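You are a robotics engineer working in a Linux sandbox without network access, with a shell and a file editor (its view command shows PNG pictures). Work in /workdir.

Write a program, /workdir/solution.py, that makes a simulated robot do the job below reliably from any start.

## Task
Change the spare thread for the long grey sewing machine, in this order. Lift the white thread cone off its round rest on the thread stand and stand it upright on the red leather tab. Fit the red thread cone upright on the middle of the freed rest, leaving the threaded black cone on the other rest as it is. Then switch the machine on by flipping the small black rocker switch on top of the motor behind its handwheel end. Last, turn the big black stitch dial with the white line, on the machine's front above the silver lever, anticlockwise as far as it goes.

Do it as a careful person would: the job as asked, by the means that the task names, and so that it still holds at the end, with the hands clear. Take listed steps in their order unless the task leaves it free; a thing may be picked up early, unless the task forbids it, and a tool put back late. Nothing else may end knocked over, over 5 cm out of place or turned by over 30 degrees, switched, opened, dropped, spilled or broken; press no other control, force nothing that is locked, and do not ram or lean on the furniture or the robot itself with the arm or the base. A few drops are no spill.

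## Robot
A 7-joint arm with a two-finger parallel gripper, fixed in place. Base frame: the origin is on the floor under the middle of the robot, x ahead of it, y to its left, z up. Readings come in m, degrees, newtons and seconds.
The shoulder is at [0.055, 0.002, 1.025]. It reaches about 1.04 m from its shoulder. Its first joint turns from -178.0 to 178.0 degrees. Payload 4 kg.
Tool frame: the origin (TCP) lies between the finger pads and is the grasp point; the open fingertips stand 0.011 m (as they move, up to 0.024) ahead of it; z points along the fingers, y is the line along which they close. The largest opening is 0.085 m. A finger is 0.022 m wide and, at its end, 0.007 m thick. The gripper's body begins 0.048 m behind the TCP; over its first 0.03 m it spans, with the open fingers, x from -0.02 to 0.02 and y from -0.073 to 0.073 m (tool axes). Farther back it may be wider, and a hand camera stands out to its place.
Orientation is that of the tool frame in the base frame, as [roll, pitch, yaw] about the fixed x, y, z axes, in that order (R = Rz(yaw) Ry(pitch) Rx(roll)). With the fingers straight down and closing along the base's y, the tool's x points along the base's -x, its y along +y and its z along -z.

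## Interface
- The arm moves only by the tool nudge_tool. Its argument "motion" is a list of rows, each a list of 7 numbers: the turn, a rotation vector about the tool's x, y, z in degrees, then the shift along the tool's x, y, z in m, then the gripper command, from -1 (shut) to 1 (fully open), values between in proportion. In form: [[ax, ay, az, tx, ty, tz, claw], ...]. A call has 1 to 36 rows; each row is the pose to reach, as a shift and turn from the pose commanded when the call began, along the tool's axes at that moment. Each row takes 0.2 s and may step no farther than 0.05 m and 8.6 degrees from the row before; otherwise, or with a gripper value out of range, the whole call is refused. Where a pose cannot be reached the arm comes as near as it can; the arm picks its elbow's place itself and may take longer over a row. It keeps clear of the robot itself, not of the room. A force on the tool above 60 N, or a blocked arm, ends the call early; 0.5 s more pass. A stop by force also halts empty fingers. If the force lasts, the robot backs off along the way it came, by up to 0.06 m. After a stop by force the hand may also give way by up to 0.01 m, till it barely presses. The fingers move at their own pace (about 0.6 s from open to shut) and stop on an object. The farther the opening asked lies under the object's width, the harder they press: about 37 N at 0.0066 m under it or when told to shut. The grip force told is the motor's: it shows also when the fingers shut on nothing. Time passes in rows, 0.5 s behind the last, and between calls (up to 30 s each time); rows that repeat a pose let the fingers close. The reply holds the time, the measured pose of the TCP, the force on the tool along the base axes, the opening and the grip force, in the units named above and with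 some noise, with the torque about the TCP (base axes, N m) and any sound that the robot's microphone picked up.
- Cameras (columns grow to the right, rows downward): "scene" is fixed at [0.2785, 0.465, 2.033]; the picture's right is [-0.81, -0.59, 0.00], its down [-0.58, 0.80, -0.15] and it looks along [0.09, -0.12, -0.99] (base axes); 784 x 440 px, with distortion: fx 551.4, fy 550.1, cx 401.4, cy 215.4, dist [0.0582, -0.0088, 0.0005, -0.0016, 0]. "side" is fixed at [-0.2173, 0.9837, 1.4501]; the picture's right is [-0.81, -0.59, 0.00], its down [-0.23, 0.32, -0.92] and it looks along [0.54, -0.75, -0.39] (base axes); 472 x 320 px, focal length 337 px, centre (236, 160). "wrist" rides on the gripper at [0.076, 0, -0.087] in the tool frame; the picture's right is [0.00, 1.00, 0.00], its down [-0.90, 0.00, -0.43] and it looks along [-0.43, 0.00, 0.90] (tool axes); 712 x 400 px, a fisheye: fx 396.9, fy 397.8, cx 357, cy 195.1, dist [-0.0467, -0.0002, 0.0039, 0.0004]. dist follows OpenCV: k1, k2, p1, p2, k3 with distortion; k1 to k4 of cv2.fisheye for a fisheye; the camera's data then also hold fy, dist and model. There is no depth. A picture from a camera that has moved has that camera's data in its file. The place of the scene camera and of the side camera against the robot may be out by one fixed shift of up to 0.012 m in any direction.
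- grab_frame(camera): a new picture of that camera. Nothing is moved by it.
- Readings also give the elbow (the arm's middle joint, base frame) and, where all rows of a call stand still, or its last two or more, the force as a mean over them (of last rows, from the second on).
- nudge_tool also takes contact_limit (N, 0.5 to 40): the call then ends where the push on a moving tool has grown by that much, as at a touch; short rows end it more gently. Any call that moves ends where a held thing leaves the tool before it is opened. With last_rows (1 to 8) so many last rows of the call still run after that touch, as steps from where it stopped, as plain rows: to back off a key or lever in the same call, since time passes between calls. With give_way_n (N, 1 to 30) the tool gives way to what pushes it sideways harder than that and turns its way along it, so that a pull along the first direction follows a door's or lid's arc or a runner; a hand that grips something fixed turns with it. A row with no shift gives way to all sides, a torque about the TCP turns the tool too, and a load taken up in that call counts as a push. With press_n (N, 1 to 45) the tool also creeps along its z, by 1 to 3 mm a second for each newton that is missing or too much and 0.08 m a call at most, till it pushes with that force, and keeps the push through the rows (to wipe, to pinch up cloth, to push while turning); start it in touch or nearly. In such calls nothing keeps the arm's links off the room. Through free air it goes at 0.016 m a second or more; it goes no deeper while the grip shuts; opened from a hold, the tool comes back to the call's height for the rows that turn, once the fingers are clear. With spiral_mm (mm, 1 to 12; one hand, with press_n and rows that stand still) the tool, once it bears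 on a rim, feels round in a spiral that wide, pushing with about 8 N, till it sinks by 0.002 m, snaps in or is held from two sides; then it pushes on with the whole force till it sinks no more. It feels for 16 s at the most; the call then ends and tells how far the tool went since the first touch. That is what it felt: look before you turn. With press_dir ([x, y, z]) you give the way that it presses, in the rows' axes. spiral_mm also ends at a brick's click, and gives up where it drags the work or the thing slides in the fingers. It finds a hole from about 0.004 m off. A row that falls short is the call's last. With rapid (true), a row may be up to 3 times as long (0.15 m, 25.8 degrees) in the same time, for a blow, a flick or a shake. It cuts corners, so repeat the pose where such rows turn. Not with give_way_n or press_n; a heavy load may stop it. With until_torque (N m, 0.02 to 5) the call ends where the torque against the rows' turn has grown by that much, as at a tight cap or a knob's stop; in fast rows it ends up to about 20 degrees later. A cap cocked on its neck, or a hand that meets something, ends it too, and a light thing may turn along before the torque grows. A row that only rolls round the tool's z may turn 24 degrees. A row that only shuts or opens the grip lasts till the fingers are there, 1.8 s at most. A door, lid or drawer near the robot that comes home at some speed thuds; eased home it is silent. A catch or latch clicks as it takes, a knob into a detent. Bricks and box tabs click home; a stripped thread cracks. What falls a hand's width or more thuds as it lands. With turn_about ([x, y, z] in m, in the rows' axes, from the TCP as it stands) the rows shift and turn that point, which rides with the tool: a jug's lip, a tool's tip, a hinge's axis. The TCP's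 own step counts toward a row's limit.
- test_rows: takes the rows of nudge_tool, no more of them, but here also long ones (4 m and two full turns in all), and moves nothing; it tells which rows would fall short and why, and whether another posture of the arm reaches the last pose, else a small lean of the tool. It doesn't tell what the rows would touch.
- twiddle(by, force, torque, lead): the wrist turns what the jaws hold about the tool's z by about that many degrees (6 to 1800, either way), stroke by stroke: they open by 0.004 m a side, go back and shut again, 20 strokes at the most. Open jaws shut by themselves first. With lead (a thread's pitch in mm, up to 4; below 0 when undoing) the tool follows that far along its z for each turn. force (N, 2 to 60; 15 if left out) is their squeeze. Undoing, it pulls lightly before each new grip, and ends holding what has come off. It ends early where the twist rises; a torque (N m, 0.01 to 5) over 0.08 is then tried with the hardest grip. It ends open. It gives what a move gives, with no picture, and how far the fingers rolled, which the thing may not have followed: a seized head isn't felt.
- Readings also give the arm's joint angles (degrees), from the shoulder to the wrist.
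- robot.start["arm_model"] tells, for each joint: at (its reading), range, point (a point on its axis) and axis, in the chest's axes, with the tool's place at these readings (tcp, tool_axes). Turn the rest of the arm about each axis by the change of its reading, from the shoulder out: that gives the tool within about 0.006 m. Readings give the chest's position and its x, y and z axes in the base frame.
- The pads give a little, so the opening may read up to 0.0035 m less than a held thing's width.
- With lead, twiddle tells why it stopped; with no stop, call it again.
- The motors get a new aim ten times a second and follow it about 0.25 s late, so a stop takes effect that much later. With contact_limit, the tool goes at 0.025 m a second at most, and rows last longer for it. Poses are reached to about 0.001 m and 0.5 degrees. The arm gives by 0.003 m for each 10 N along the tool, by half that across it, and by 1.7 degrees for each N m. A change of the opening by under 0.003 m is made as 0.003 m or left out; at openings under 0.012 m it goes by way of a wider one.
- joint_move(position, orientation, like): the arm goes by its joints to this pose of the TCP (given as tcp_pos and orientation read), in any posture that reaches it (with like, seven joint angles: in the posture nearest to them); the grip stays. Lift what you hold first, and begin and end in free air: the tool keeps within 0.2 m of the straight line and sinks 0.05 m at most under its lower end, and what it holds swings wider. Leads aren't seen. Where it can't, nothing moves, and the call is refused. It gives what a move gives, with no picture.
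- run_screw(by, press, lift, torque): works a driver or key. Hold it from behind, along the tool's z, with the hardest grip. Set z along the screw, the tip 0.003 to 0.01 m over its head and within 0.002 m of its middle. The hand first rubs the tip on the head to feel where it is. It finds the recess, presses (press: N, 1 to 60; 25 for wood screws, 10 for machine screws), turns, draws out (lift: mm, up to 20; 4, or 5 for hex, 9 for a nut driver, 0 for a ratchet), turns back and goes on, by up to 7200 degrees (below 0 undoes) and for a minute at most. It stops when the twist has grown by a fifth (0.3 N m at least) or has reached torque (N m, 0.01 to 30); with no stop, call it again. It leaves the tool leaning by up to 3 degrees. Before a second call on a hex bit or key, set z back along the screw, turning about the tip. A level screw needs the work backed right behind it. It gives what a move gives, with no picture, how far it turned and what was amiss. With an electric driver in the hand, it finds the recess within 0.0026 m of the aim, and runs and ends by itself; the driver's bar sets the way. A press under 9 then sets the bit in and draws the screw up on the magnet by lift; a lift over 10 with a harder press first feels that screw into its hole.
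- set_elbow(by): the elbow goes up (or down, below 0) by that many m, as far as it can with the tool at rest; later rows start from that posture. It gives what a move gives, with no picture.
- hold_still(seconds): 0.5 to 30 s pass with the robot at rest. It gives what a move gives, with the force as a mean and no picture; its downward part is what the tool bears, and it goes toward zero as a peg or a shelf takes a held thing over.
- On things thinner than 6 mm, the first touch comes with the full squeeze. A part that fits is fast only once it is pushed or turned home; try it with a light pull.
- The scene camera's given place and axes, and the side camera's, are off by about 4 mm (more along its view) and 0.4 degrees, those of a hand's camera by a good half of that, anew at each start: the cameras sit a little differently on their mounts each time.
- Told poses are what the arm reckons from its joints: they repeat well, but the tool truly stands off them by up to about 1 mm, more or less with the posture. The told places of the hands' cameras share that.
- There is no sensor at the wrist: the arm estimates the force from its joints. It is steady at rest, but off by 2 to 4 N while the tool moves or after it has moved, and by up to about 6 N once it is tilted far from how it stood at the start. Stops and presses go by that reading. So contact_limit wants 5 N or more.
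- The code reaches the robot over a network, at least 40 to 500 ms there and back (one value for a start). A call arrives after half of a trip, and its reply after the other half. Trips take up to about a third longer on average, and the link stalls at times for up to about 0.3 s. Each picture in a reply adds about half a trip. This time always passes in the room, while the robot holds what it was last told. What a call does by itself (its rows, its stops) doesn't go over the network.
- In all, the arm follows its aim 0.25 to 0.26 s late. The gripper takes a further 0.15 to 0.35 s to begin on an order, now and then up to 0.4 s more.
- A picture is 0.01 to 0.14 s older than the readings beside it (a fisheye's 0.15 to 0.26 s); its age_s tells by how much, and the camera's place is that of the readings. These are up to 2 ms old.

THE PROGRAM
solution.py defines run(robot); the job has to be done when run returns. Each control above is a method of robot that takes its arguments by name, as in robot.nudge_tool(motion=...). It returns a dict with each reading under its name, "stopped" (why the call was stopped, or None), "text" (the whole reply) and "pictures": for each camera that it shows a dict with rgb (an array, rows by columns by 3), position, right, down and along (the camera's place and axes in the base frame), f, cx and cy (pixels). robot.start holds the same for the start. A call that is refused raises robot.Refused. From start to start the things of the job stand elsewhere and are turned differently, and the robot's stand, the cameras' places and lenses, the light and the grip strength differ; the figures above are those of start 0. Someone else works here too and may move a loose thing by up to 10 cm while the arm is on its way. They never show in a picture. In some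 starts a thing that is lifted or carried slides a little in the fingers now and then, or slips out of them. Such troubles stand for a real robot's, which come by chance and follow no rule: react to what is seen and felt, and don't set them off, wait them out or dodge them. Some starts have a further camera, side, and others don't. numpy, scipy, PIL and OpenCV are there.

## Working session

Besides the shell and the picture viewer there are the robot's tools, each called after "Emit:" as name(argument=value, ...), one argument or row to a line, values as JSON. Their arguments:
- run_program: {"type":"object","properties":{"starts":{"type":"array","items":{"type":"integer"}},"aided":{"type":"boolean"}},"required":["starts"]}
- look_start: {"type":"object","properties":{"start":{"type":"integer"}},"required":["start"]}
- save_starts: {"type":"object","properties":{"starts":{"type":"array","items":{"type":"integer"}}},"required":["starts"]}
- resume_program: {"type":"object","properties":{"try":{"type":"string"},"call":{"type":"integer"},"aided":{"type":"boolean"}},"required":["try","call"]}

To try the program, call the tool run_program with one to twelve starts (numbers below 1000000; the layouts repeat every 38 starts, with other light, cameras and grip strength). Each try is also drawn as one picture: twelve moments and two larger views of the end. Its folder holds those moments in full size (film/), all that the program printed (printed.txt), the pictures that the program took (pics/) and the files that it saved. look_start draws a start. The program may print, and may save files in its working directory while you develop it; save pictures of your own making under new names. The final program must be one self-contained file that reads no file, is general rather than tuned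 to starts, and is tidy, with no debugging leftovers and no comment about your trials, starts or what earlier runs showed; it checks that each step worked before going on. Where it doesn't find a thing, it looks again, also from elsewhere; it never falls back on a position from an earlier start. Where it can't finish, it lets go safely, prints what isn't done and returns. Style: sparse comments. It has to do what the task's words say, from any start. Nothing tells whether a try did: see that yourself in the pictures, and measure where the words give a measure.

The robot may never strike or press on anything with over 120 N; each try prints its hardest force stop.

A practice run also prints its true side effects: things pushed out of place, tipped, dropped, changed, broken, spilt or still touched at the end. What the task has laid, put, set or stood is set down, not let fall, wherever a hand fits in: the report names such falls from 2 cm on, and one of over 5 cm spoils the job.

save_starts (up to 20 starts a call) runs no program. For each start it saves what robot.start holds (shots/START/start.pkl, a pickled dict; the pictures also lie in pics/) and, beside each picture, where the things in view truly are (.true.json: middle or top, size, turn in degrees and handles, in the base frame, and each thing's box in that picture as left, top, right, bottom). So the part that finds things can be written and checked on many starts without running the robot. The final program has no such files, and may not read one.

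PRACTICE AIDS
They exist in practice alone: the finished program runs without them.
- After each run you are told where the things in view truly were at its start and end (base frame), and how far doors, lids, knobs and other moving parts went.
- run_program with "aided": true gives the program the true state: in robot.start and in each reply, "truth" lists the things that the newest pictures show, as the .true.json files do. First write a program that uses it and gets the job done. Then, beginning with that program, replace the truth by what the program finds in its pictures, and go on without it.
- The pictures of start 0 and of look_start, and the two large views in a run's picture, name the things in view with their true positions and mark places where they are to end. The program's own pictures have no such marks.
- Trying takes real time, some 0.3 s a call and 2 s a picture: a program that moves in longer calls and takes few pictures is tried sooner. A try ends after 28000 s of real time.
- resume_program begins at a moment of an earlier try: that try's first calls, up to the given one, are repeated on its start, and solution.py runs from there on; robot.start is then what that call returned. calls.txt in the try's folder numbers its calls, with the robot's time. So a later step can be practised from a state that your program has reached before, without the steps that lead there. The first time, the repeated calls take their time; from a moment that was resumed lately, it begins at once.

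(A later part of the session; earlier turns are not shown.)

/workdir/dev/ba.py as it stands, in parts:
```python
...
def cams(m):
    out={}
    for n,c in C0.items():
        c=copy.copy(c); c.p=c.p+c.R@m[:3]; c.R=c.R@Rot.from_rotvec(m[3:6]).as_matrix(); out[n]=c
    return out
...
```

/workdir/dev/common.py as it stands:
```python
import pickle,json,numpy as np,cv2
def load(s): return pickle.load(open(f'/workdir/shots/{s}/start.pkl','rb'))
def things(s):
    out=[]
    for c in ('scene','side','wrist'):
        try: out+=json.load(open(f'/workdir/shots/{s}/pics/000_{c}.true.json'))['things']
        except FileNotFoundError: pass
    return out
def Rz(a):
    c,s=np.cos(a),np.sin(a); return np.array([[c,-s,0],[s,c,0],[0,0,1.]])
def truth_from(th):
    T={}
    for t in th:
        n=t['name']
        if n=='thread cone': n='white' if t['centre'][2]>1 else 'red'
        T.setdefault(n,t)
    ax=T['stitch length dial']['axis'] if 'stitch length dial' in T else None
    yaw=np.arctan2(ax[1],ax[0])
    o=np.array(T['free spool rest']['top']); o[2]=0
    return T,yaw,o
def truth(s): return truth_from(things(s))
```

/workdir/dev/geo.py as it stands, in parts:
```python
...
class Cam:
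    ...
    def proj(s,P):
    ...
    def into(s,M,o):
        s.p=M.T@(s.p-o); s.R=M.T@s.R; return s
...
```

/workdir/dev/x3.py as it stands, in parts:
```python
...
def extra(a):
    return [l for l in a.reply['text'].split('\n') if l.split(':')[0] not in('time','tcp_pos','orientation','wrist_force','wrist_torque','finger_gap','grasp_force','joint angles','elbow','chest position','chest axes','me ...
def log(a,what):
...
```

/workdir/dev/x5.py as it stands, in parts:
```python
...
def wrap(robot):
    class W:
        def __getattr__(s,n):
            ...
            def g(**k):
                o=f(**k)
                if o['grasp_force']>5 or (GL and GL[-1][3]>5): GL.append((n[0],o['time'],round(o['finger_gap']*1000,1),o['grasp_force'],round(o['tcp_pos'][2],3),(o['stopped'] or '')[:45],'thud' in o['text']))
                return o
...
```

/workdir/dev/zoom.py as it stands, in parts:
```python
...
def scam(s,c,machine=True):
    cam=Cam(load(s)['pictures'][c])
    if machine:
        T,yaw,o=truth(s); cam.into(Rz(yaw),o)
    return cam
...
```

Emit:
run_program(
  starts=[3,0,1,2,4,5],
  aided=true,
)

```text
start 3: the program ran to its end; ended at 80 s after 46 calls; force stops 0; side effects: none; picture: runs/007_start3/film.png
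truly, at the start (base frame, m): thread cone middle [0.614, 0.516, 1.12], turned 90.0 degrees; leather tab middle [0.147, 0.243, 0.821], turned 19.0 degrees; thread cone middle [0.414, 0.23, 0.887], turned -119.0 degrees; free spool rest top [0.614, 0.516, 1.053], turned 90.0 degrees; machine power switch middle [0.443, 0.457, 1.015], turned to -12.0 degrees (shut -12.0, open 12.0); stitch length dial middle [0.298, 0.525, 0.925], turned to 60.0 degrees (shut 0.0, open 120.0); handwheel middle [0.362, 0.338, 0.984], turned to 0.0 degrees (shut 0.0, open 360.0)
truly, at the end (base frame, m): thread cone middle [0.149, 0.243, 0.89], turned -167.0 degrees; leather tab middle [0.147, 0.243, 0.821], turned 19.0 degrees; thread cone middle [0.615, 0.515, 1.12], turned 177.0 degrees; free spool rest top [0.614, 0.516, 1.053], turned 90.0 degrees; machine power switch middle [0.443, 0.457, 1.015], turned to -12.0 degrees (shut -12.0, open 12.0); stitch length dial middle [0.298, 0.525, 0.925], turned to 60.0 degrees (shut 0.0, open 120.0); sewing thread middle [0.69, 0.453, 1.248]; threaded cone middle [0.68, 0.34, 1.121], turned 90.0 degrees; winder tension knob middle [0.396, 0.584, 1.077], turned to 90.0 degrees (shut 0.0, open 180.0); handwheel middle [0.362, 0.338, 0.984], turned to 0.0 degrees (shut 0.0, open 360.0); slate webbing roll middle [0.652, 0.445, 0.854], turned 90.0 degrees; wound bobbin middle [0.372, 0.679, 1.05], turned 90.0 degrees; large webbing roll middle [0.645, 0.423, 0.831], turned -140.0 degrees; bobbin winder latch middle [0.387, 0.7, 1.05], turned to 0.0 degrees (shut 0.0, open 46.0); cone holder peg middle [0.575, 0.556, 0.839], turned 90.0 degrees; sewing thread middle [0.543, 0.782, 1.19]
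truly, parts that move: machine power switch turns from -12 (shut) to 12 (open) degrees: -12 at the start, -12 to -12 on the way, -12 at the end; stitch length dial turns from 0 (shut) to 120 (open) degrees: 60 at the start, 60 to 60 on the way, 60 at the end; handwheel turns from 0 (shut) to 360 (open) degrees: 0 at the start, 0 to 0 on the way, 0 at the end; winder tension knob turns from 0 (shut) to 180 (open) degrees: 90 at the start, 90 to 90 on the way, 90 at the end; oil reservoir lid turns from 0 (shut) to 110 (open) degrees: -0 at the start, -0 to -0 on the way, -0 at the end; reverse lever turns from 0 (shut) to 22 (open) degrees: -0 at the start, -0 to -0 on the way, -0 at the end; bobbin winder latch turns from 0 (shut) to 46 (open) degrees: 0 at the start, 0 to 0 on the way, 0 at the end
white pitch 30 touch 0.0039
n14.9:48.0/1.107 n15.9:48.0/1.123 n16.8:48.0/1.126 n17.7:48.0/1.127 n19.4:48.0/1.167 n21.1:48.0/1.208 j24.2:48.0/1.269 j27.0:48.0/1.132 j29.6:48.0/1.038 j32.8:47.3/0.978 n38.6:47.3/0.882 stopped in row 24: the force on the tool chan n40.3:70.0/0.882
red slid [(array([-0.465, -0.273,  0.89 ]), 0), (array([0.  , 0.  , 1.22]), 1)] [-0.001   0.0008  1.2078]
red pitch 30 touch 0.0003
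n54.1:52.4/0.875 n55.2:52.4/0.889 n56.1:52.4/0.892 n57.0:52.4/0.894 n58.5:52.4/0.935 n60.2:52.4/0.975 j63.6:51.3/1.152 j67.1:51.3/1.231 j68.4:51.3/1.208 n74.5:51.3/1.108 stopped in row 24: the force on the tool chan n76.0:70.0/1.108

start 0: the program ran to its end; ended at 48 s after 22 calls; force stops 0; side effects: cone is still touched; picture: runs/007_start0/film.png
truly, at the start (base frame, m): thread cone middle [0.564, 0.516, 1.12], turned 90.0 degrees; leather tab middle [0.076, 0.313, 0.821], turned -74.0 degrees; thread cone middle [0.3, 0.141, 0.887], turned 169.0 degrees; free spool rest top [0.564, 0.516, 1.053], turned 90.0 degrees; machine power switch middle [0.393, 0.457, 1.015], turned to -12.0 degrees (shut -12.0, open 12.0); stitch length dial middle [0.248, 0.525, 0.925], turned to 60.0 degrees (shut 0.0, open 120.0); handwheel middle [0.312, 0.338, 0.984], turned to 0.0 degrees (shut 0.0, open 360.0); threaded cone middle [0.63, 0.34, 1.121], turned 90.0 degrees
truly, at the end (base frame, m): thread cone middle [0.609, -0.154, 1.13], turned 11.0 degrees; leather tab middle [0.076, 0.313, 0.821], turned -74.0 degrees; thread cone middle [0.3, 0.141, 0.887], turned 169.0 degrees; free spool rest top [0.564, 0.516, 1.053], turned 90.0 degrees; machine power switch middle [0.393, 0.457, 1.015], turned to -12.0 degrees (shut -12.0, open 12.0); stitch length dial middle [0.248, 0.525, 0.925], turned to 60.0 degrees (shut 0.0, open 120.0)
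truly, parts that move: machine power switch turns from -12 (shut) to 12 (open) degrees: -12 at the start, -12 to -12 on the way, -12 at the end; stitch length dial turns from 0 (shut) to 120 (open) degrees: 60 at the start, 60 to 60 on the way, 60 at the end; handwheel turns from 0 (shut) to 360 (open) degrees: 0 at the start, 0 to 0 on the way, 0 at the end; oil reservoir lid turns from 0 (shut) to 110 (open) degrees: -0 at the start, -0 to -0 on the way, -0 at the end; winder tension knob turns from 0 (shut) to 180 (open) degrees: 90 at the start, 90 to 90 on the way, 90 at the end; bobbin winder latch turns from 0 (shut) to 46 (open) degrees: 0 at the start, 0 to 0 on the way, 0 at the end
DBG refused it found no way there; nothing moved
FAILED no clear way for the arm
n24.6:46.3/1.107 n25.9:46.3/1.122 n27.1:46.3/1.126 n28.2:46.3/1.127 n30.2:46.3/1.168 n32.1:46.3/1.208 j41.8:46.3/1.314 j44.1:45.5/1.311 j47.8:45.5/1.117

start 1: the program ran to its end; ended at 111 s after 47 calls; force stops 0; side effects: none; picture: runs/007_start1/film.png
truly, at the start (base frame, m): thread cone middle [0.614, 0.566, 1.12], turned 90.0 degrees; leather tab middle [0.212, 0.309, 0.821], turned -130.0 degrees; thread cone middle [0.23, 0.186, 0.887], turned -136.0 degrees; free spool rest top [0.614, 0.566, 1.053], turned 90.0 degrees; machine power switch middle [0.443, 0.507, 1.015], turned to -12.0 degrees (shut -12.0, open 12.0); stitch length dial middle [0.298, 0.575, 0.925], turned to 60.0 degrees (shut 0.0, open 120.0); handwheel middle [0.362, 0.388, 0.984], turned to 0.0 degrees (shut 0.0, open 360.0); winder tension knob middle [0.396, 0.634, 1.077], turned to 90.0 degrees (shut 0.0, open 180.0); oil reservoir lid middle [0.283, 0.465, 0.886], turned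 to -0.0 degrees (shut 0.0, open 110.0)
truly, at the end (base frame, m): thread cone middle [0.211, 0.308, 0.89], turned 59.0 degrees; leather tab middle [0.212, 0.309, 0.821], turned -130.0 degrees; thread cone middle [0.617, 0.566, 1.12], turned 148.0 degrees; free spool rest top [0.614, 0.566, 1.053], turned 90.0 degrees; machine power switch middle [0.443, 0.507, 1.015], turned to -12.0 degrees (shut -12.0, open 12.0); stitch length dial middle [0.298, 0.575, 0.925], turned to 60.0 degrees (shut 0.0, open 120.0); sewing thread middle [0.69, 0.503, 1.248]; threaded cone middle [0.68, 0.39, 1.121], turned 90.0 degrees; winder tension knob middle [0.396, 0.634, 1.077], turned to 90.0 degrees (shut 0.0, open 180.0); handwheel middle [0.362, 0.388, 0.984], turned to 0.0 degrees (shut 0.0, open 360.0); slate webbing roll middle [0.652, 0.495, 0.854], turned 90.0 degrees; wound bobbin middle [0.372, 0.729, 1.05], turned 90.0 degrees; large webbing roll middle [0.645, 0.473, 0.831], turned -140.0 degrees; bobbin winder latch middle [0.387, 0.75, 1.05], turned to 0.0 degrees (shut 0.0, open 46.0); sewing thread middle [0.543, 0.832, 1.19]; oily tissue middle [0.467, 0.636, 0.841], its own corners [[0.546, 0.535, 0.847], [0.481, 0.759, 0.848], [0.382, 0.731, 0.84], [0.458, 0.519, 0.881]], 90% lying open
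truly, parts that move: machine power switch turns from -12 (shut) to 12 (open) degrees: -12 at the start, -12 to -12 on the way, -12 at the end; stitch length dial turns from 0 (shut) to 120 (open) degrees: 60 at the start, 60 to 60 on the way, 60 at the end; handwheel turns from 0 (shut) to 360 (open) degrees: 0 at the start, 0 to 0 on the way, 0 at the end; winder tension knob turns from 0 (shut) to 180 (open) degrees: 90 at the start, 90 to 90 on the way, 90 at the end; oil reservoir lid turns from 0 (shut) to 110 (open) degrees: -0 at the start, -0 to -0 on the way, -0 at the end; reverse lever turns from 0 (shut) to 22 (open) degrees: -0 at the start, -0 to -0 on the way, -0 at the end; bobbin winder latch turns from 0 (shut) to 46 (open) degrees: 0 at the start, 0 to 0 on the way, 0 at the end
white pitch 30 touch 0.0014
n23.5:45.7/1.109 n25.0:45.7/1.121 n26.2:45.7/1.125 n27.4:45.7/1.127 n29.4:45.7/1.168 n31.4:45.7/1.207 j34.8:45.7/1.238 j37.8:45.7/1.13 j41.9:45.7/0.978 n48.5:45.7/0.879 stopped in row 25: the force on the tool chan n50.6:70.6/0.879
red pitch 30 touch -0.0022
n81.5:54.0/0.874 n82.9:54.0/0.889 n84.1:54.0/0.891 n85.3:54.0/0.894 n87.0:54.0/0.934 n89.0:54.0/0.974 j92.1:54.0/1.004 j95.2:54.0/1.163 j99.0:54.0/1.207 n105.0:54.0/1.106 stopped in row 24: the force on the tool chan n106.9:69.8/1.106

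start 2: the program ran to its end; ended at 98 s after 44 calls; force stops 0; side effects: none; picture: runs/007_start2/film.png
truly, at the start (base frame, m): thread cone middle [0.184, 0.814, 1.12], turned -180.0 degrees; leather tab middle [0.534, 0.36, 0.821], turned -142.0 degrees; thread cone middle [0.482, 0.476, 0.887], turned 7.0 degrees; free spool rest top [0.184, 0.814, 1.053], turned -180.0 degrees; machine power switch middle [0.243, 0.643, 1.015], turned to -12.0 degrees (shut -12.0, open 12.0); stitch length dial middle [0.175, 0.498, 0.925], turned to 60.0 degrees (shut 0.0, open 120.0)
truly, at the end (base frame, m): thread cone middle [0.535, 0.361, 0.89], turned 164.0 degrees; leather tab middle [0.534, 0.36, 0.821], turned -142.0 degrees; thread cone middle [0.184, 0.814, 1.12], turned 52.0 degrees; free spool rest top [0.184, 0.814, 1.053], turned -180.0 degrees; machine power switch middle [0.243, 0.643, 1.015], turned to -12.0 degrees (shut -12.0, open 12.0); stitch length dial middle [0.175, 0.498, 0.925], turned to 60.0 degrees (shut 0.0, open 120.0); sewing thread middle [0.247, 0.89, 1.248]; threaded cone middle [0.36, 0.88, 1.121], turned 180.0 degrees; wound bobbin middle [0.021, 0.572, 1.05], turned -180.0 degrees; bobbin winder latch middle [0.0, 0.587, 1.05], turned to 0.0 degrees (shut 0.0, open 46.0); sewing thread middle [-0.082, 0.743, 1.19]; handwheel middle [0.362, 0.562, 0.984], turned to 0.0 degrees (shut 0.0, open 360.0); cone holder peg middle [0.144, 0.775, 0.839], turned -180.0 degrees; oily tissue middle [0.114, 0.667, 0.841], its own corners [[0.215, 0.746, 0.847], [-0.009, 0.681, 0.848], [0.019, 0.582, 0.84], [0.231, 0.658, 0.881]], 90% lying open; slate webbing roll middle [0.255, 0.852, 0.854], turned 180.0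 degrees; large webbing roll middle [0.277, 0.845, 0.831], turned -50.0 degrees
truly, parts that move: machine power switch turns from -12 (shut) to 12 (open) degrees: -12 at the start, -12 to -12 on the way, -12 at the end; stitch length dial turns from 0 (shut) to 120 (open) degrees: 60 at the start, 60 to 60 on the way, 60 at the end; oil reservoir lid turns from 0 (shut) to 110 (open) degrees: -0 at the start, -0 to -0 on the way, -0 at the end; handwheel turns from 0 (shut) to 360 (open) degrees: 0 at the start, 0 to 0 on the way, 0 at the end; reverse lever turns from 0 (shut) to 22 (open) degrees: -0 at the start, -0 to -0 on the way, -0 at the end; winder tension knob turns from 0 (shut) to 180 (open) degrees: 90 at the start, 90 to 90 on the way, 90 at the end; bobbin winder latch turns from 0 (shut) to 46 (open) degrees: 0 at the start, 0 to 0 on the way, 0 at the end
white pitch 30 touch -0.0007
n24.1:46.3/1.107 n25.5:46.3/1.122 n26.6:46.3/1.126 n27.7:46.3/1.127 n29.6:46.3/1.167 n31.5:46.3/1.208 j35.0:46.3/1.145 j38.0:46.3/0.978 n44.6:46.3/0.877 stopped in row 25: the force on the tool chan n46.4:70.3/0.877
red pitch 30 touch -0.0011
n72.1:53.5/0.874 n73.4:53.5/0.889 n74.5:53.5/0.892 n75.6:53.5/0.894 n77.2:53.5/0.934 n79.1:53.5/0.975 j81.2:53.5/1.022 j85.5:53.5/1.208 n91.5:53.5/1.107 stopped in row 24: the force on the tool chan n93.7:70.1/1.107

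start 4: the program ran to its end; ended at 71 s after 43 calls; force stops 0; side effects: none; picture: runs/007_start4/film.png
truly, at the start (base frame, m): thread cone middle [0.614, 0.516, 1.12], turned 90.0 degrees; leather tab middle [0.175, 0.361, 0.821], turned -3.0 degrees; thread cone middle [0.58, 0.174, 0.887], turned 154.0 degrees; free spool rest top [0.614, 0.516, 1.053], turned 90.0 degrees; machine power switch middle [0.443, 0.457, 1.015], turned to -12.0 degrees (shut -12.0, open 12.0); stitch length dial middle [0.298, 0.525, 0.925], turned to 60.0 degrees (shut 0.0, open 120.0); handwheel middle [0.362, 0.338, 0.984], turned to 0.0 degrees (shut 0.0, open 360.0)
truly, at the end (base frame, m): thread cone middle [0.177, 0.358, 0.89], turned 163.0 degrees; leather tab middle [0.174, 0.361, 0.821], turned -3.0 degrees; thread cone middle [0.615, 0.515, 1.12], turned 139.0 degrees; free spool rest top [0.614, 0.516, 1.053], turned 90.0 degrees; machine power switch middle [0.443, 0.457, 1.015], turned to -12.0 degrees (shut -12.0, open 12.0); stitch length dial middle [0.298, 0.525, 0.925], turned to 60.0 degrees (shut 0.0, open 120.0); sewing thread middle [0.69, 0.453, 1.248]; threaded cone middle [0.68, 0.34, 1.121], turned 90.0 degrees; winder tension knob middle [0.396, 0.584, 1.077], turned to 90.0 degrees (shut 0.0, open 180.0); handwheel middle [0.362, 0.338, 0.984], turned to 0.0 degrees (shut 0.0, open 360.0); slate webbing roll middle [0.652, 0.445, 0.854], turned 90.0 degrees; wound bobbin middle [0.372, 0.679, 1.05], turned 90.0 degrees; large webbing roll middle [0.645, 0.423, 0.831], turned -140.0 degrees; bobbin winder latch middle [0.387, 0.7, 1.05], turned to 0.0 degrees (shut 0.0, open 46.0); cone holder peg middle [0.575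, 0.556, 0.839], turned 90.0 degrees; sewing thread middle [0.543, 0.782, 1.19]
truly, parts that move: machine power switch turns from -12 (shut) to 12 (open) degrees: -12 at the start, -12 to -12 on the way, -12 at the end; stitch length dial turns from 0 (shut) to 120 (open) degrees: 60 at the start, 60 to 60 on the way, 60 at the end; handwheel turns from 0 (shut) to 360 (open) degrees: 0 at the start, 0 to 0 on the way, 0 at the end; winder tension knob turns from 0 (shut) to 180 (open) degrees: 90 at the start, 90 to 90 on the way, 90 at the end; bobbin winder latch turns from 0 (shut) to 46 (open) degrees: 0 at the start, 0 to 0 on the way, 0 at the end; oil reservoir lid turns from 0 (shut) to 110 (open) degrees: -0 at the start, -0 to -0 on the way, -0 at the end; reverse lever turns from 0 (shut) to 22 (open) degrees: -0 at the start, -0 to -0 on the way, -0 at the end
white pitch 30 touch 0.0077
n14.6:48.1/1.108 n15.6:48.1/1.123 n16.4:48.1/1.126 n17.1:48.1/1.128 n18.7:48.1/1.167 n20.2:48.1/1.207 j23.0:48.1/1.198 j25.8:48.1/1.208 j27.9:47.3/0.978 n33.3:46.0/0.886 stopped in row 23: the force on the tool chan n34.9:69.9/0.886
red pitch 30 touch -0.0011
n47.8:53.1/0.874 n48.8:53.1/0.889 n49.6:53.1/0.892 n50.3:53.1/0.894 n51.7:53.1/0.934 n53.2:53.1/0.974 j55.2:53.1/1.113 j57.7:53.1/1.286 j59.9:53.1/1.208 n65.7:53.1/1.107 stopped in row 25: the force on the tool chan n67.7:69.9/1.107

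start 5: the program ran to its end; ended at 76 s after 42 calls; force stops 0; side effects: none; picture: runs/007_start5/film.png
truly, at the start (base frame, m): thread cone middle [0.799, -0.211, 1.12], turned 45.0 degrees; leather tab middle [0.234, -0.131, 0.821], turned -113.0 degrees; thread cone middle [0.505, -0.448, 0.887], turned -170.0 degrees; free spool rest top [0.799, -0.211, 1.053], turned 45.0 degrees; machine power switch middle [0.636, -0.131, 1.015], turned to -12.0 degrees (shut -12.0, open 12.0); stitch length dial middle [0.582, 0.019, 0.925], turned to 60.0 degrees (shut 0.0, open 120.0); handwheel middle [0.495, -0.159, 0.984], turned to 0.0 degrees (shut 0.0, open 360.0)
truly, at the end (base frame, m): thread cone middle [0.234, -0.13, 0.89], turned -45.0 degrees; leather tab middle [0.234, -0.131, 0.821], turned -113.0 degrees; thread cone middle [0.8, -0.213, 1.12], turned -157.0 degrees; free spool rest top [0.799, -0.211, 1.053], turned 45.0 degrees; machine power switch middle [0.636, -0.131, 1.015], turned to -12.0 degrees (shut -12.0, open 12.0); stitch length dial middle [0.582, 0.019, 0.925], turned to 60.0 degrees (shut 0.0, open 120.0); sewing thread middle [0.808, -0.309, 1.248]; threaded cone middle [0.721, -0.382, 1.121], turned 45.0 degrees; winder tension knob middle [0.693, -0.008, 1.077], turned to 90.0 degrees (shut 0.0, open 180.0); handwheel middle [0.495, -0.159, 0.984], turned to 0.0 degrees (shut 0.0, open 360.0); wound bobbin middle [0.743, 0.075, 1.05], turned 45.0 degrees; bobbin winder latch middle [0.769, 0.079, 1.05], turned to 0.0 degrees (shut 0.0, open 46.0); slate webbing roll middle [0.776, -0.288, 0.854], turned 45.0 degrees; sewing thread middle [0.936, 0.027, 1.19]; cone holder peg middle [0.8,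 -0.155, 0.839], turned 45.0 degrees; large webbing roll middle [0.755, -0.299, 0.831], turned 175.0 degrees
truly, parts that move: machine power switch turns from -12 (shut) to 12 (open) degrees: -12 at the start, -12 to -12 on the way, -12 at the end; stitch length dial turns from 0 (shut) to 120 (open) degrees: 60 at the start, 60 to 60 on the way, 60 at the end; handwheel turns from 0 (shut) to 360 (open) degrees: 0 at the start, 0 to 0 on the way, 0 at the end; winder tension knob turns from 0 (shut) to 180 (open) degrees: 90 at the start, 90 to 90 on the way, 90 at the end; bobbin winder latch turns from 0 (shut) to 46 (open) degrees: 0 at the start, 0 to 0 on the way, 0 at the end; oil reservoir lid turns from 0 (shut) to 110 (open) degrees: -0 at the start, -0 to -0 on the way, -0 at the end; reverse lever turns from 0 (shut) to 22 (open) degrees: -0 at the start, -0 to -0 on the way, -0 at the end
white pitch 30 touch -0.0011
n13.0:47.9/1.108 n14.2:47.9/1.122 n14.9:47.9/1.125 n15.7:47.9/1.127 n17.3:47.9/1.167 n18.9:47.9/1.207 j22.1:47.9/1.205 j24.8:47.9/0.978 n30.6:47.9/0.877 stopped in row 25: the force on the tool chan n32.2:70.0/0.877
red pitch 30 touch -0.0002
n53.4:50.7/0.875 n54.4:50.7/0.89 n55.2:50.7/0.892 n56.0:50.7/0.895 n57.4:50.7/0.935 n59.0:50.7/0.975 j61.0:50.7/1.095 j62.5:50.7/1.163 j65.5:50.7/1.208 n71.4:50.7/1.108 stopped in row 25: the force on the tool chan n73.0:70.4/1.108
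```

```bash
cd /workdir && python3 - <<'EOF'
import cv2,numpy as np
ims=[cv2.putText(cv2.resize(cv2.imread(f'shots/{s}/pics/000_scene.png'),(392,220),interpolation=cv2.INTER_AREA),str(s),(4,18),0,.6,(0,255,255),2) for s in (1,2,5,7,9,11,13,15,17,19,22,24,26,28,31,33,35,37,38,39)]
cv2.imwrite('v/a.png',np.vstack([np.hstack(ims[i:i+4]) for i in range(0,20,4)]))
EOF
```

```text
(no output)
```

View /workdir/v/a.png

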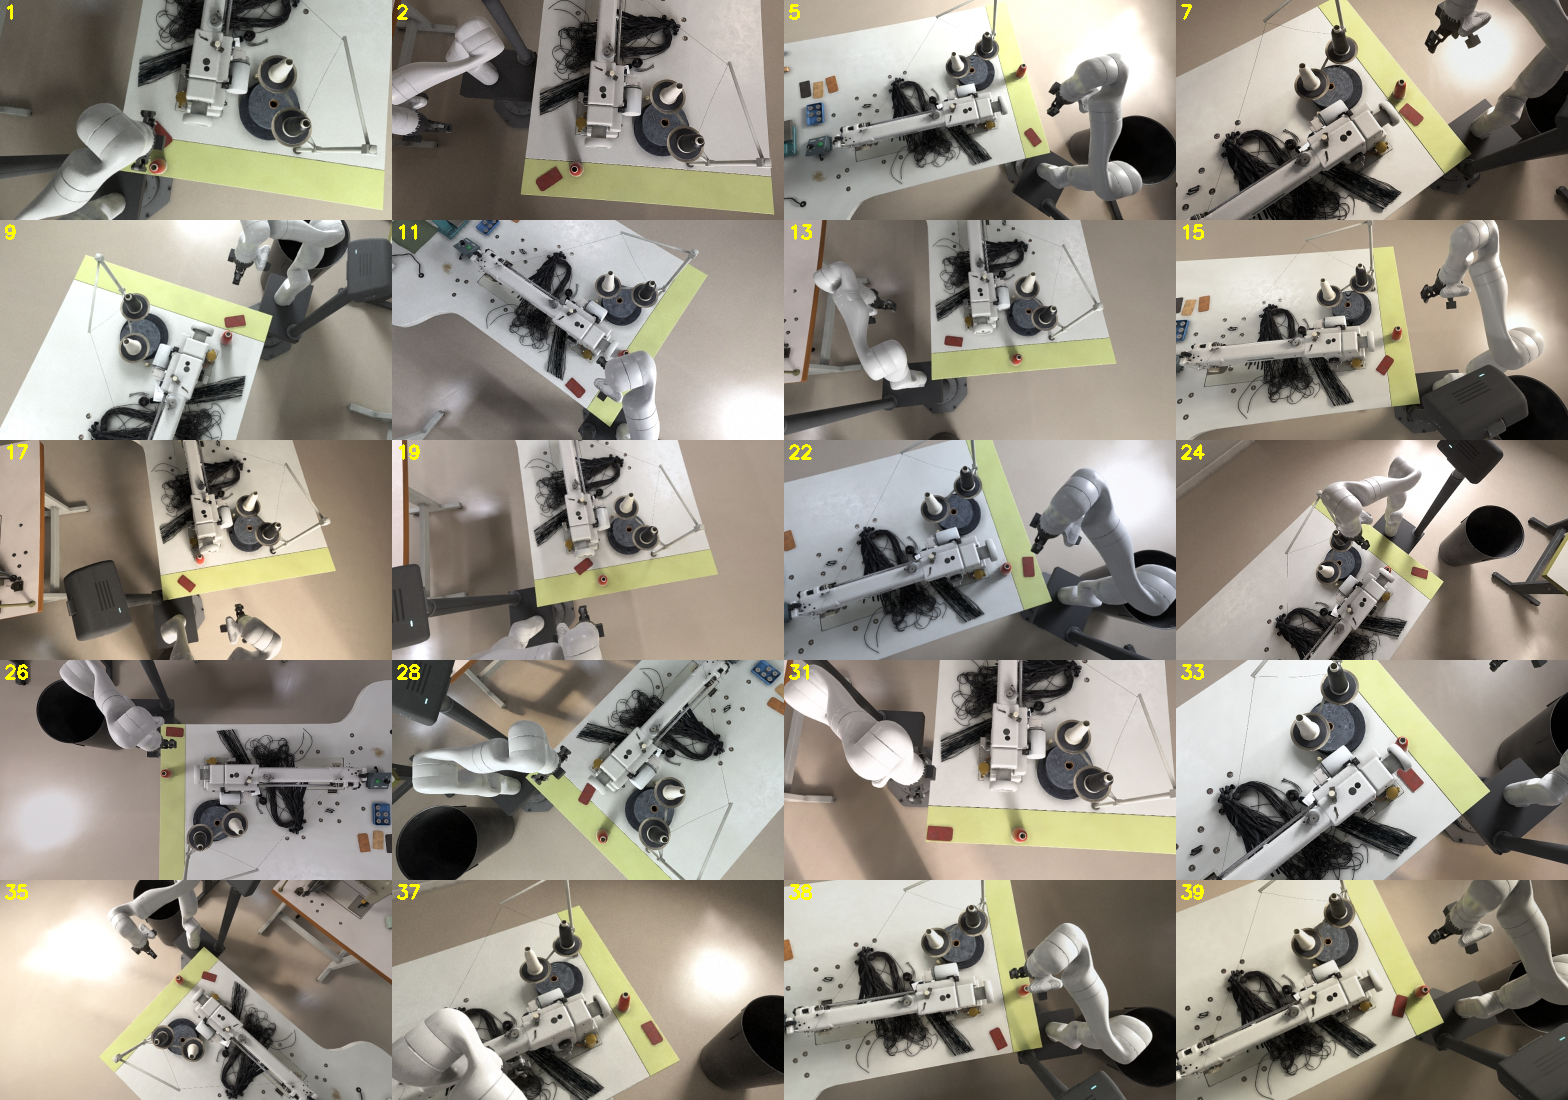

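```bash
cd /workdir && cat > dev/ortho.py <<'EOF'
from zoom import *
xs=np.arange(-.7,.6,.002); ys=np.arange(-.5,.5,.002)
G=np.stack(np.meshgrid(xs,ys),-1)
S=[]
for s in range(40):
    c=scam(s,'scene'); uv=c.proj(np.dstack([G,np.full(G.shape[:2],.82)])).astype(np.float32)
    im=cv2.remap(c.rgb.astype(np.float32),uv[...,0],uv[...,1],cv2.INTER_LINEAR,borderValue=(np.nan,)*3)
    m=(G[...,0]>.12)&(G[...,0]<.3)&(G[...,1]>-.1)&(G[...,1]<.2)
    w=np.nanmedian(im[m],0); g=np.nanmedian(im[(abs(G[...,0]+.1)<.3)&(abs(G[...,1]+.337)<.05)],0)
    T,yaw,o=truth(s); B=lambda p:(np.array(p)-o)@Rz(yaw)
    def at(p):
        u=c.proj(p).round().astype(int); return np.median(c.rgb[u[1]-1:u[1]+2,u[0]-1:u[0]+2].reshape(-1,3),0)
    if s%3==0: print(s,c.p.round(2),c.f.round(),w,(g/w).round(2),(at(B(T['leather tab']['centre']))/w).round(2),(at(np.array([.0,-.1,.865]))/w).round(2))
    S.append(im/w*200)
M=np.nan_to_num(np.nanmedian(S,0)).clip(0,255).astype(np.uint8)[::-1,:,::-1]
M=cv2.resize(M,None,fx=2,fy=2)
for x in np.arange(-.7,.6,.1):
    for y in np.arange(-.5,.5,.1):
        p=(int((x+.7)*1000),int((.498-y)*1000)); cv2.circle(M,p,2,(255,0,255),-1)
        if abs(y+.4)<.01: cv2.putText(M,f'{x:.1f}',(p[0],990),0,.45,(0,255,255),1)
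        if abs(x+.7)<.01: cv2.putText(M,f'{y:.1f}',p,0,.45,(0,255,255),1)
cv2.imwrite('/workdir/v/a.png',M)
EOF
python3 dev/ortho.py 2>&1 | grep -v Warn
```

```text
0 [-0.29 -0.05  2.03] [551. 550.] [215.5625  218.5664  219.48975] [0.87 0.89 0.63] [0.38 0.17 0.16] [0.35 0.38 0.42]
3 [-0.25 -0.09  2.04] [592. 591.] [185.80664 192.84912 194.97607] [1.01 1.04 0.74] [0.55 0.3  0.28] [0.39 0.41 0.47]
6 [-0.47  0.05  2.  ] [515. 514.] [229.29102 230.50732 224.34375] [1.03 1.04 0.74] [0.55 0.29 0.26] [0.38 0.4  0.45]
9 [-0.34  0.12  2.33] [592. 591.] [239.60449 246.56738 243.87207] [0.97 0.99 0.72] [0.54 0.31 0.3 ] [0.37 0.39 0.43]
12 [-0.29 -0.63  1.99] [461. 460.] [197.22656 192.63477 184.00732] [1.04 1.07 0.74] [0.64 0.29 0.26] [0.38 0.39 0.44]
15 [-0.58 -0.19  1.98] [408. 407.] [227.76953 222.99316 209.97412] [0.91 0.92 0.63] [0.54 0.25 0.22] [0.4  0.41 0.44]
18 [-0.29 -0.12  2.01] [450. 448.] [215.46875 213.5625  219.2002 ] [0.94 0.97 0.69] [0.49 0.24 0.22] [0.4  0.42 0.47]
21 [-0.2  -0.4   2.03] [392. 391.] [213.96729 217.3125  210.63379] [0.85 0.88 0.63] [0.5  0.24 0.22] [0.31 0.35 0.39]
24 [-0.27 -0.07  1.98] [346. 345.] [205.90625 200.28125 195.0752 ] [0.87 0.89 0.63] [0.65 0.37 0.35] [0.36 0.39 0.44]
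27 [-0.2  -0.52  2.01] [457. 456.] [222.66797 219.02197 202.9375 ] [0.91 0.93 0.63] [0.56 0.25 0.21] [0.29 0.31 0.33]
30 [-0.32 -0.18  2.04] [357. 356.] [148.78564 156.72656 154.80664] [1.   1.03 0.71] [0.54 0.28 0.26] [0.36 0.38 0.42]
33 [-0.37 -0.    2.02] [592. 591.] [235.6875  238.0625  237.48486] [0.99 1.   0.73] [0.61 0.31 0.28] [0.4  0.42 0.47]
36 [-0.26  0.02  2.01] [592. 591.] [217.89453 211.125   201.9375 ] [1.   1.02 0.7 ] [0.6  0.29 0.27] [0.32 0.33 0.37]
39 [-0.4  -0.13  2.03] [484. 482.] [227.12842 221.84375 204.40625] [0.99 1.01 0.72] [0.42 0.2  0.18] [0.41 0.43 0.46]
```

View /workdir/v/a.png

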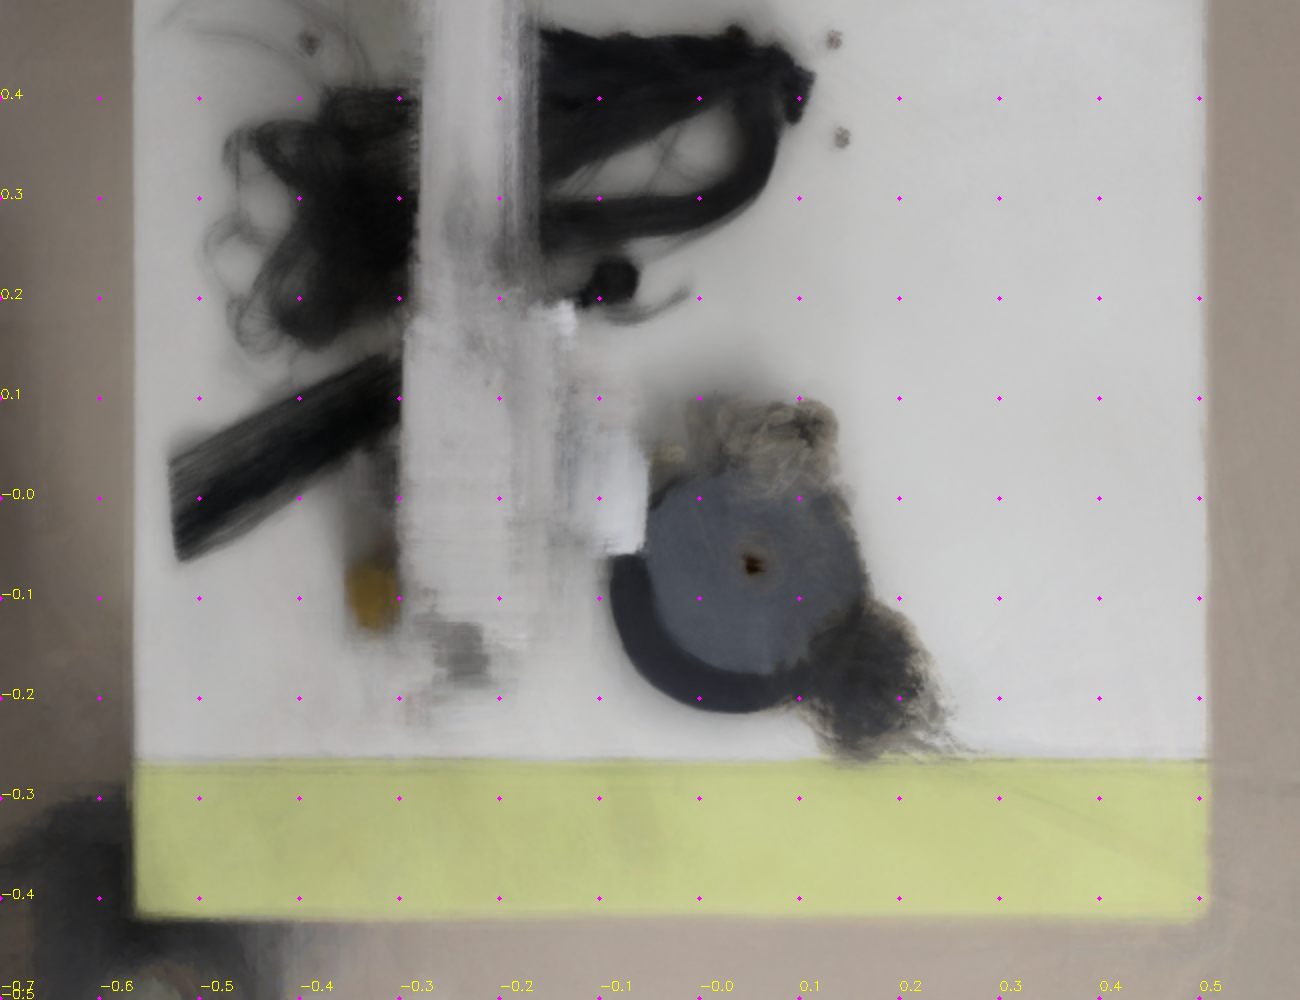

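```bash
cd /workdir && cat > dev/fing.py <<'EOF'
from zoom import *
from scipy.spatial.transform import Rotation as Rot
ims=[];cams=[]
for s in range(40):
    o=load(s); c=Cam(o['pictures']['wrist']); R=Rot.from_euler('xyz',o['orientation'],True).as_matrix(); c.into(R,np.array(o['tcp_pos'])); cams.append(c)
    if s<6: print(s,c.rgb.shape,c.p.round(4),c.R[:,2].round(4),c.f,c.c,c.d,o['finger_gap'])
ref=cams[0]; h,w=ref.rgb.shape[:2]
uv=np.stack(np.meshgrid(np.arange(w),np.arange(h)),-1)
d=ref.ray(uv)
for c in cams:
    m=c.proj(c.p+d).astype(np.float32); ims.append(cv2.remap(c.rgb,m[...,0],m[...,1],cv2.INTER_LINEAR))
np.save('/workdir/v/fing.npy',np.array(ims))
t=[cv2.putText((255*(ims[s][220:,:,::-1]/255)**.6).astype(np.uint8),str(s),(4,18),0,.6,(0,255,255),2) for s in range(9)]+[(255*(np.median(ims,0)[220:,:,::-1]/255)**.6).astype(np.uint8)]
cv2.imwrite('/workdir/v/a.png',np.vstack([np.hstack(t[i:i+2]) for i in range(0,10,2)]))
EOF
python3 dev/fing.py
```

```text
0 (400, 712, 3) [ 0.0744  0.0003 -0.0869] [-0.43   -0.0011  0.9028] [396.9 397.8] [357.  195.1] [-0.0467 -0.0002  0.0039  0.0004] 0.0853
1 (400, 712, 3) [ 0.075  -0.     -0.0867] [-4.314e-01 -6.000e-04  9.022e-01] [396.9 397.8] [357.  195.1] [-0.0467 -0.0002  0.0039  0.0004] 0.0853
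2 (400, 712, 3) [ 0.0767 -0.0002 -0.0871] [-0.4307  0.001   0.9025] [396.9 397.8] [357.  195.1] [-0.0467 -0.0002  0.0039  0.0004] 0.0852
3 (400, 712, 3) [ 0.0752 -0.0012 -0.087 ] [-4.317e-01  1.000e-04  9.020e-01] [396.9 397.8] [357.  195.1] [-0.0467 -0.0002  0.0039  0.0004] 0.0851
4 (400, 712, 3) [ 0.0762  0.0009 -0.0869] [-0.431  -0.0013  0.9023] [396.9 397.8] [357.  195.1] [-0.0467 -0.0002  0.0039  0.0004] 0.0853
5 (400, 712, 3) [ 0.0762  0.0009 -0.0869] [-4.303e-01  5.000e-04  9.027e-01] [396.9 397.8] [357.  195.1] [-0.0467 -0.0002  0.0039  0.0004] 0.0853
```

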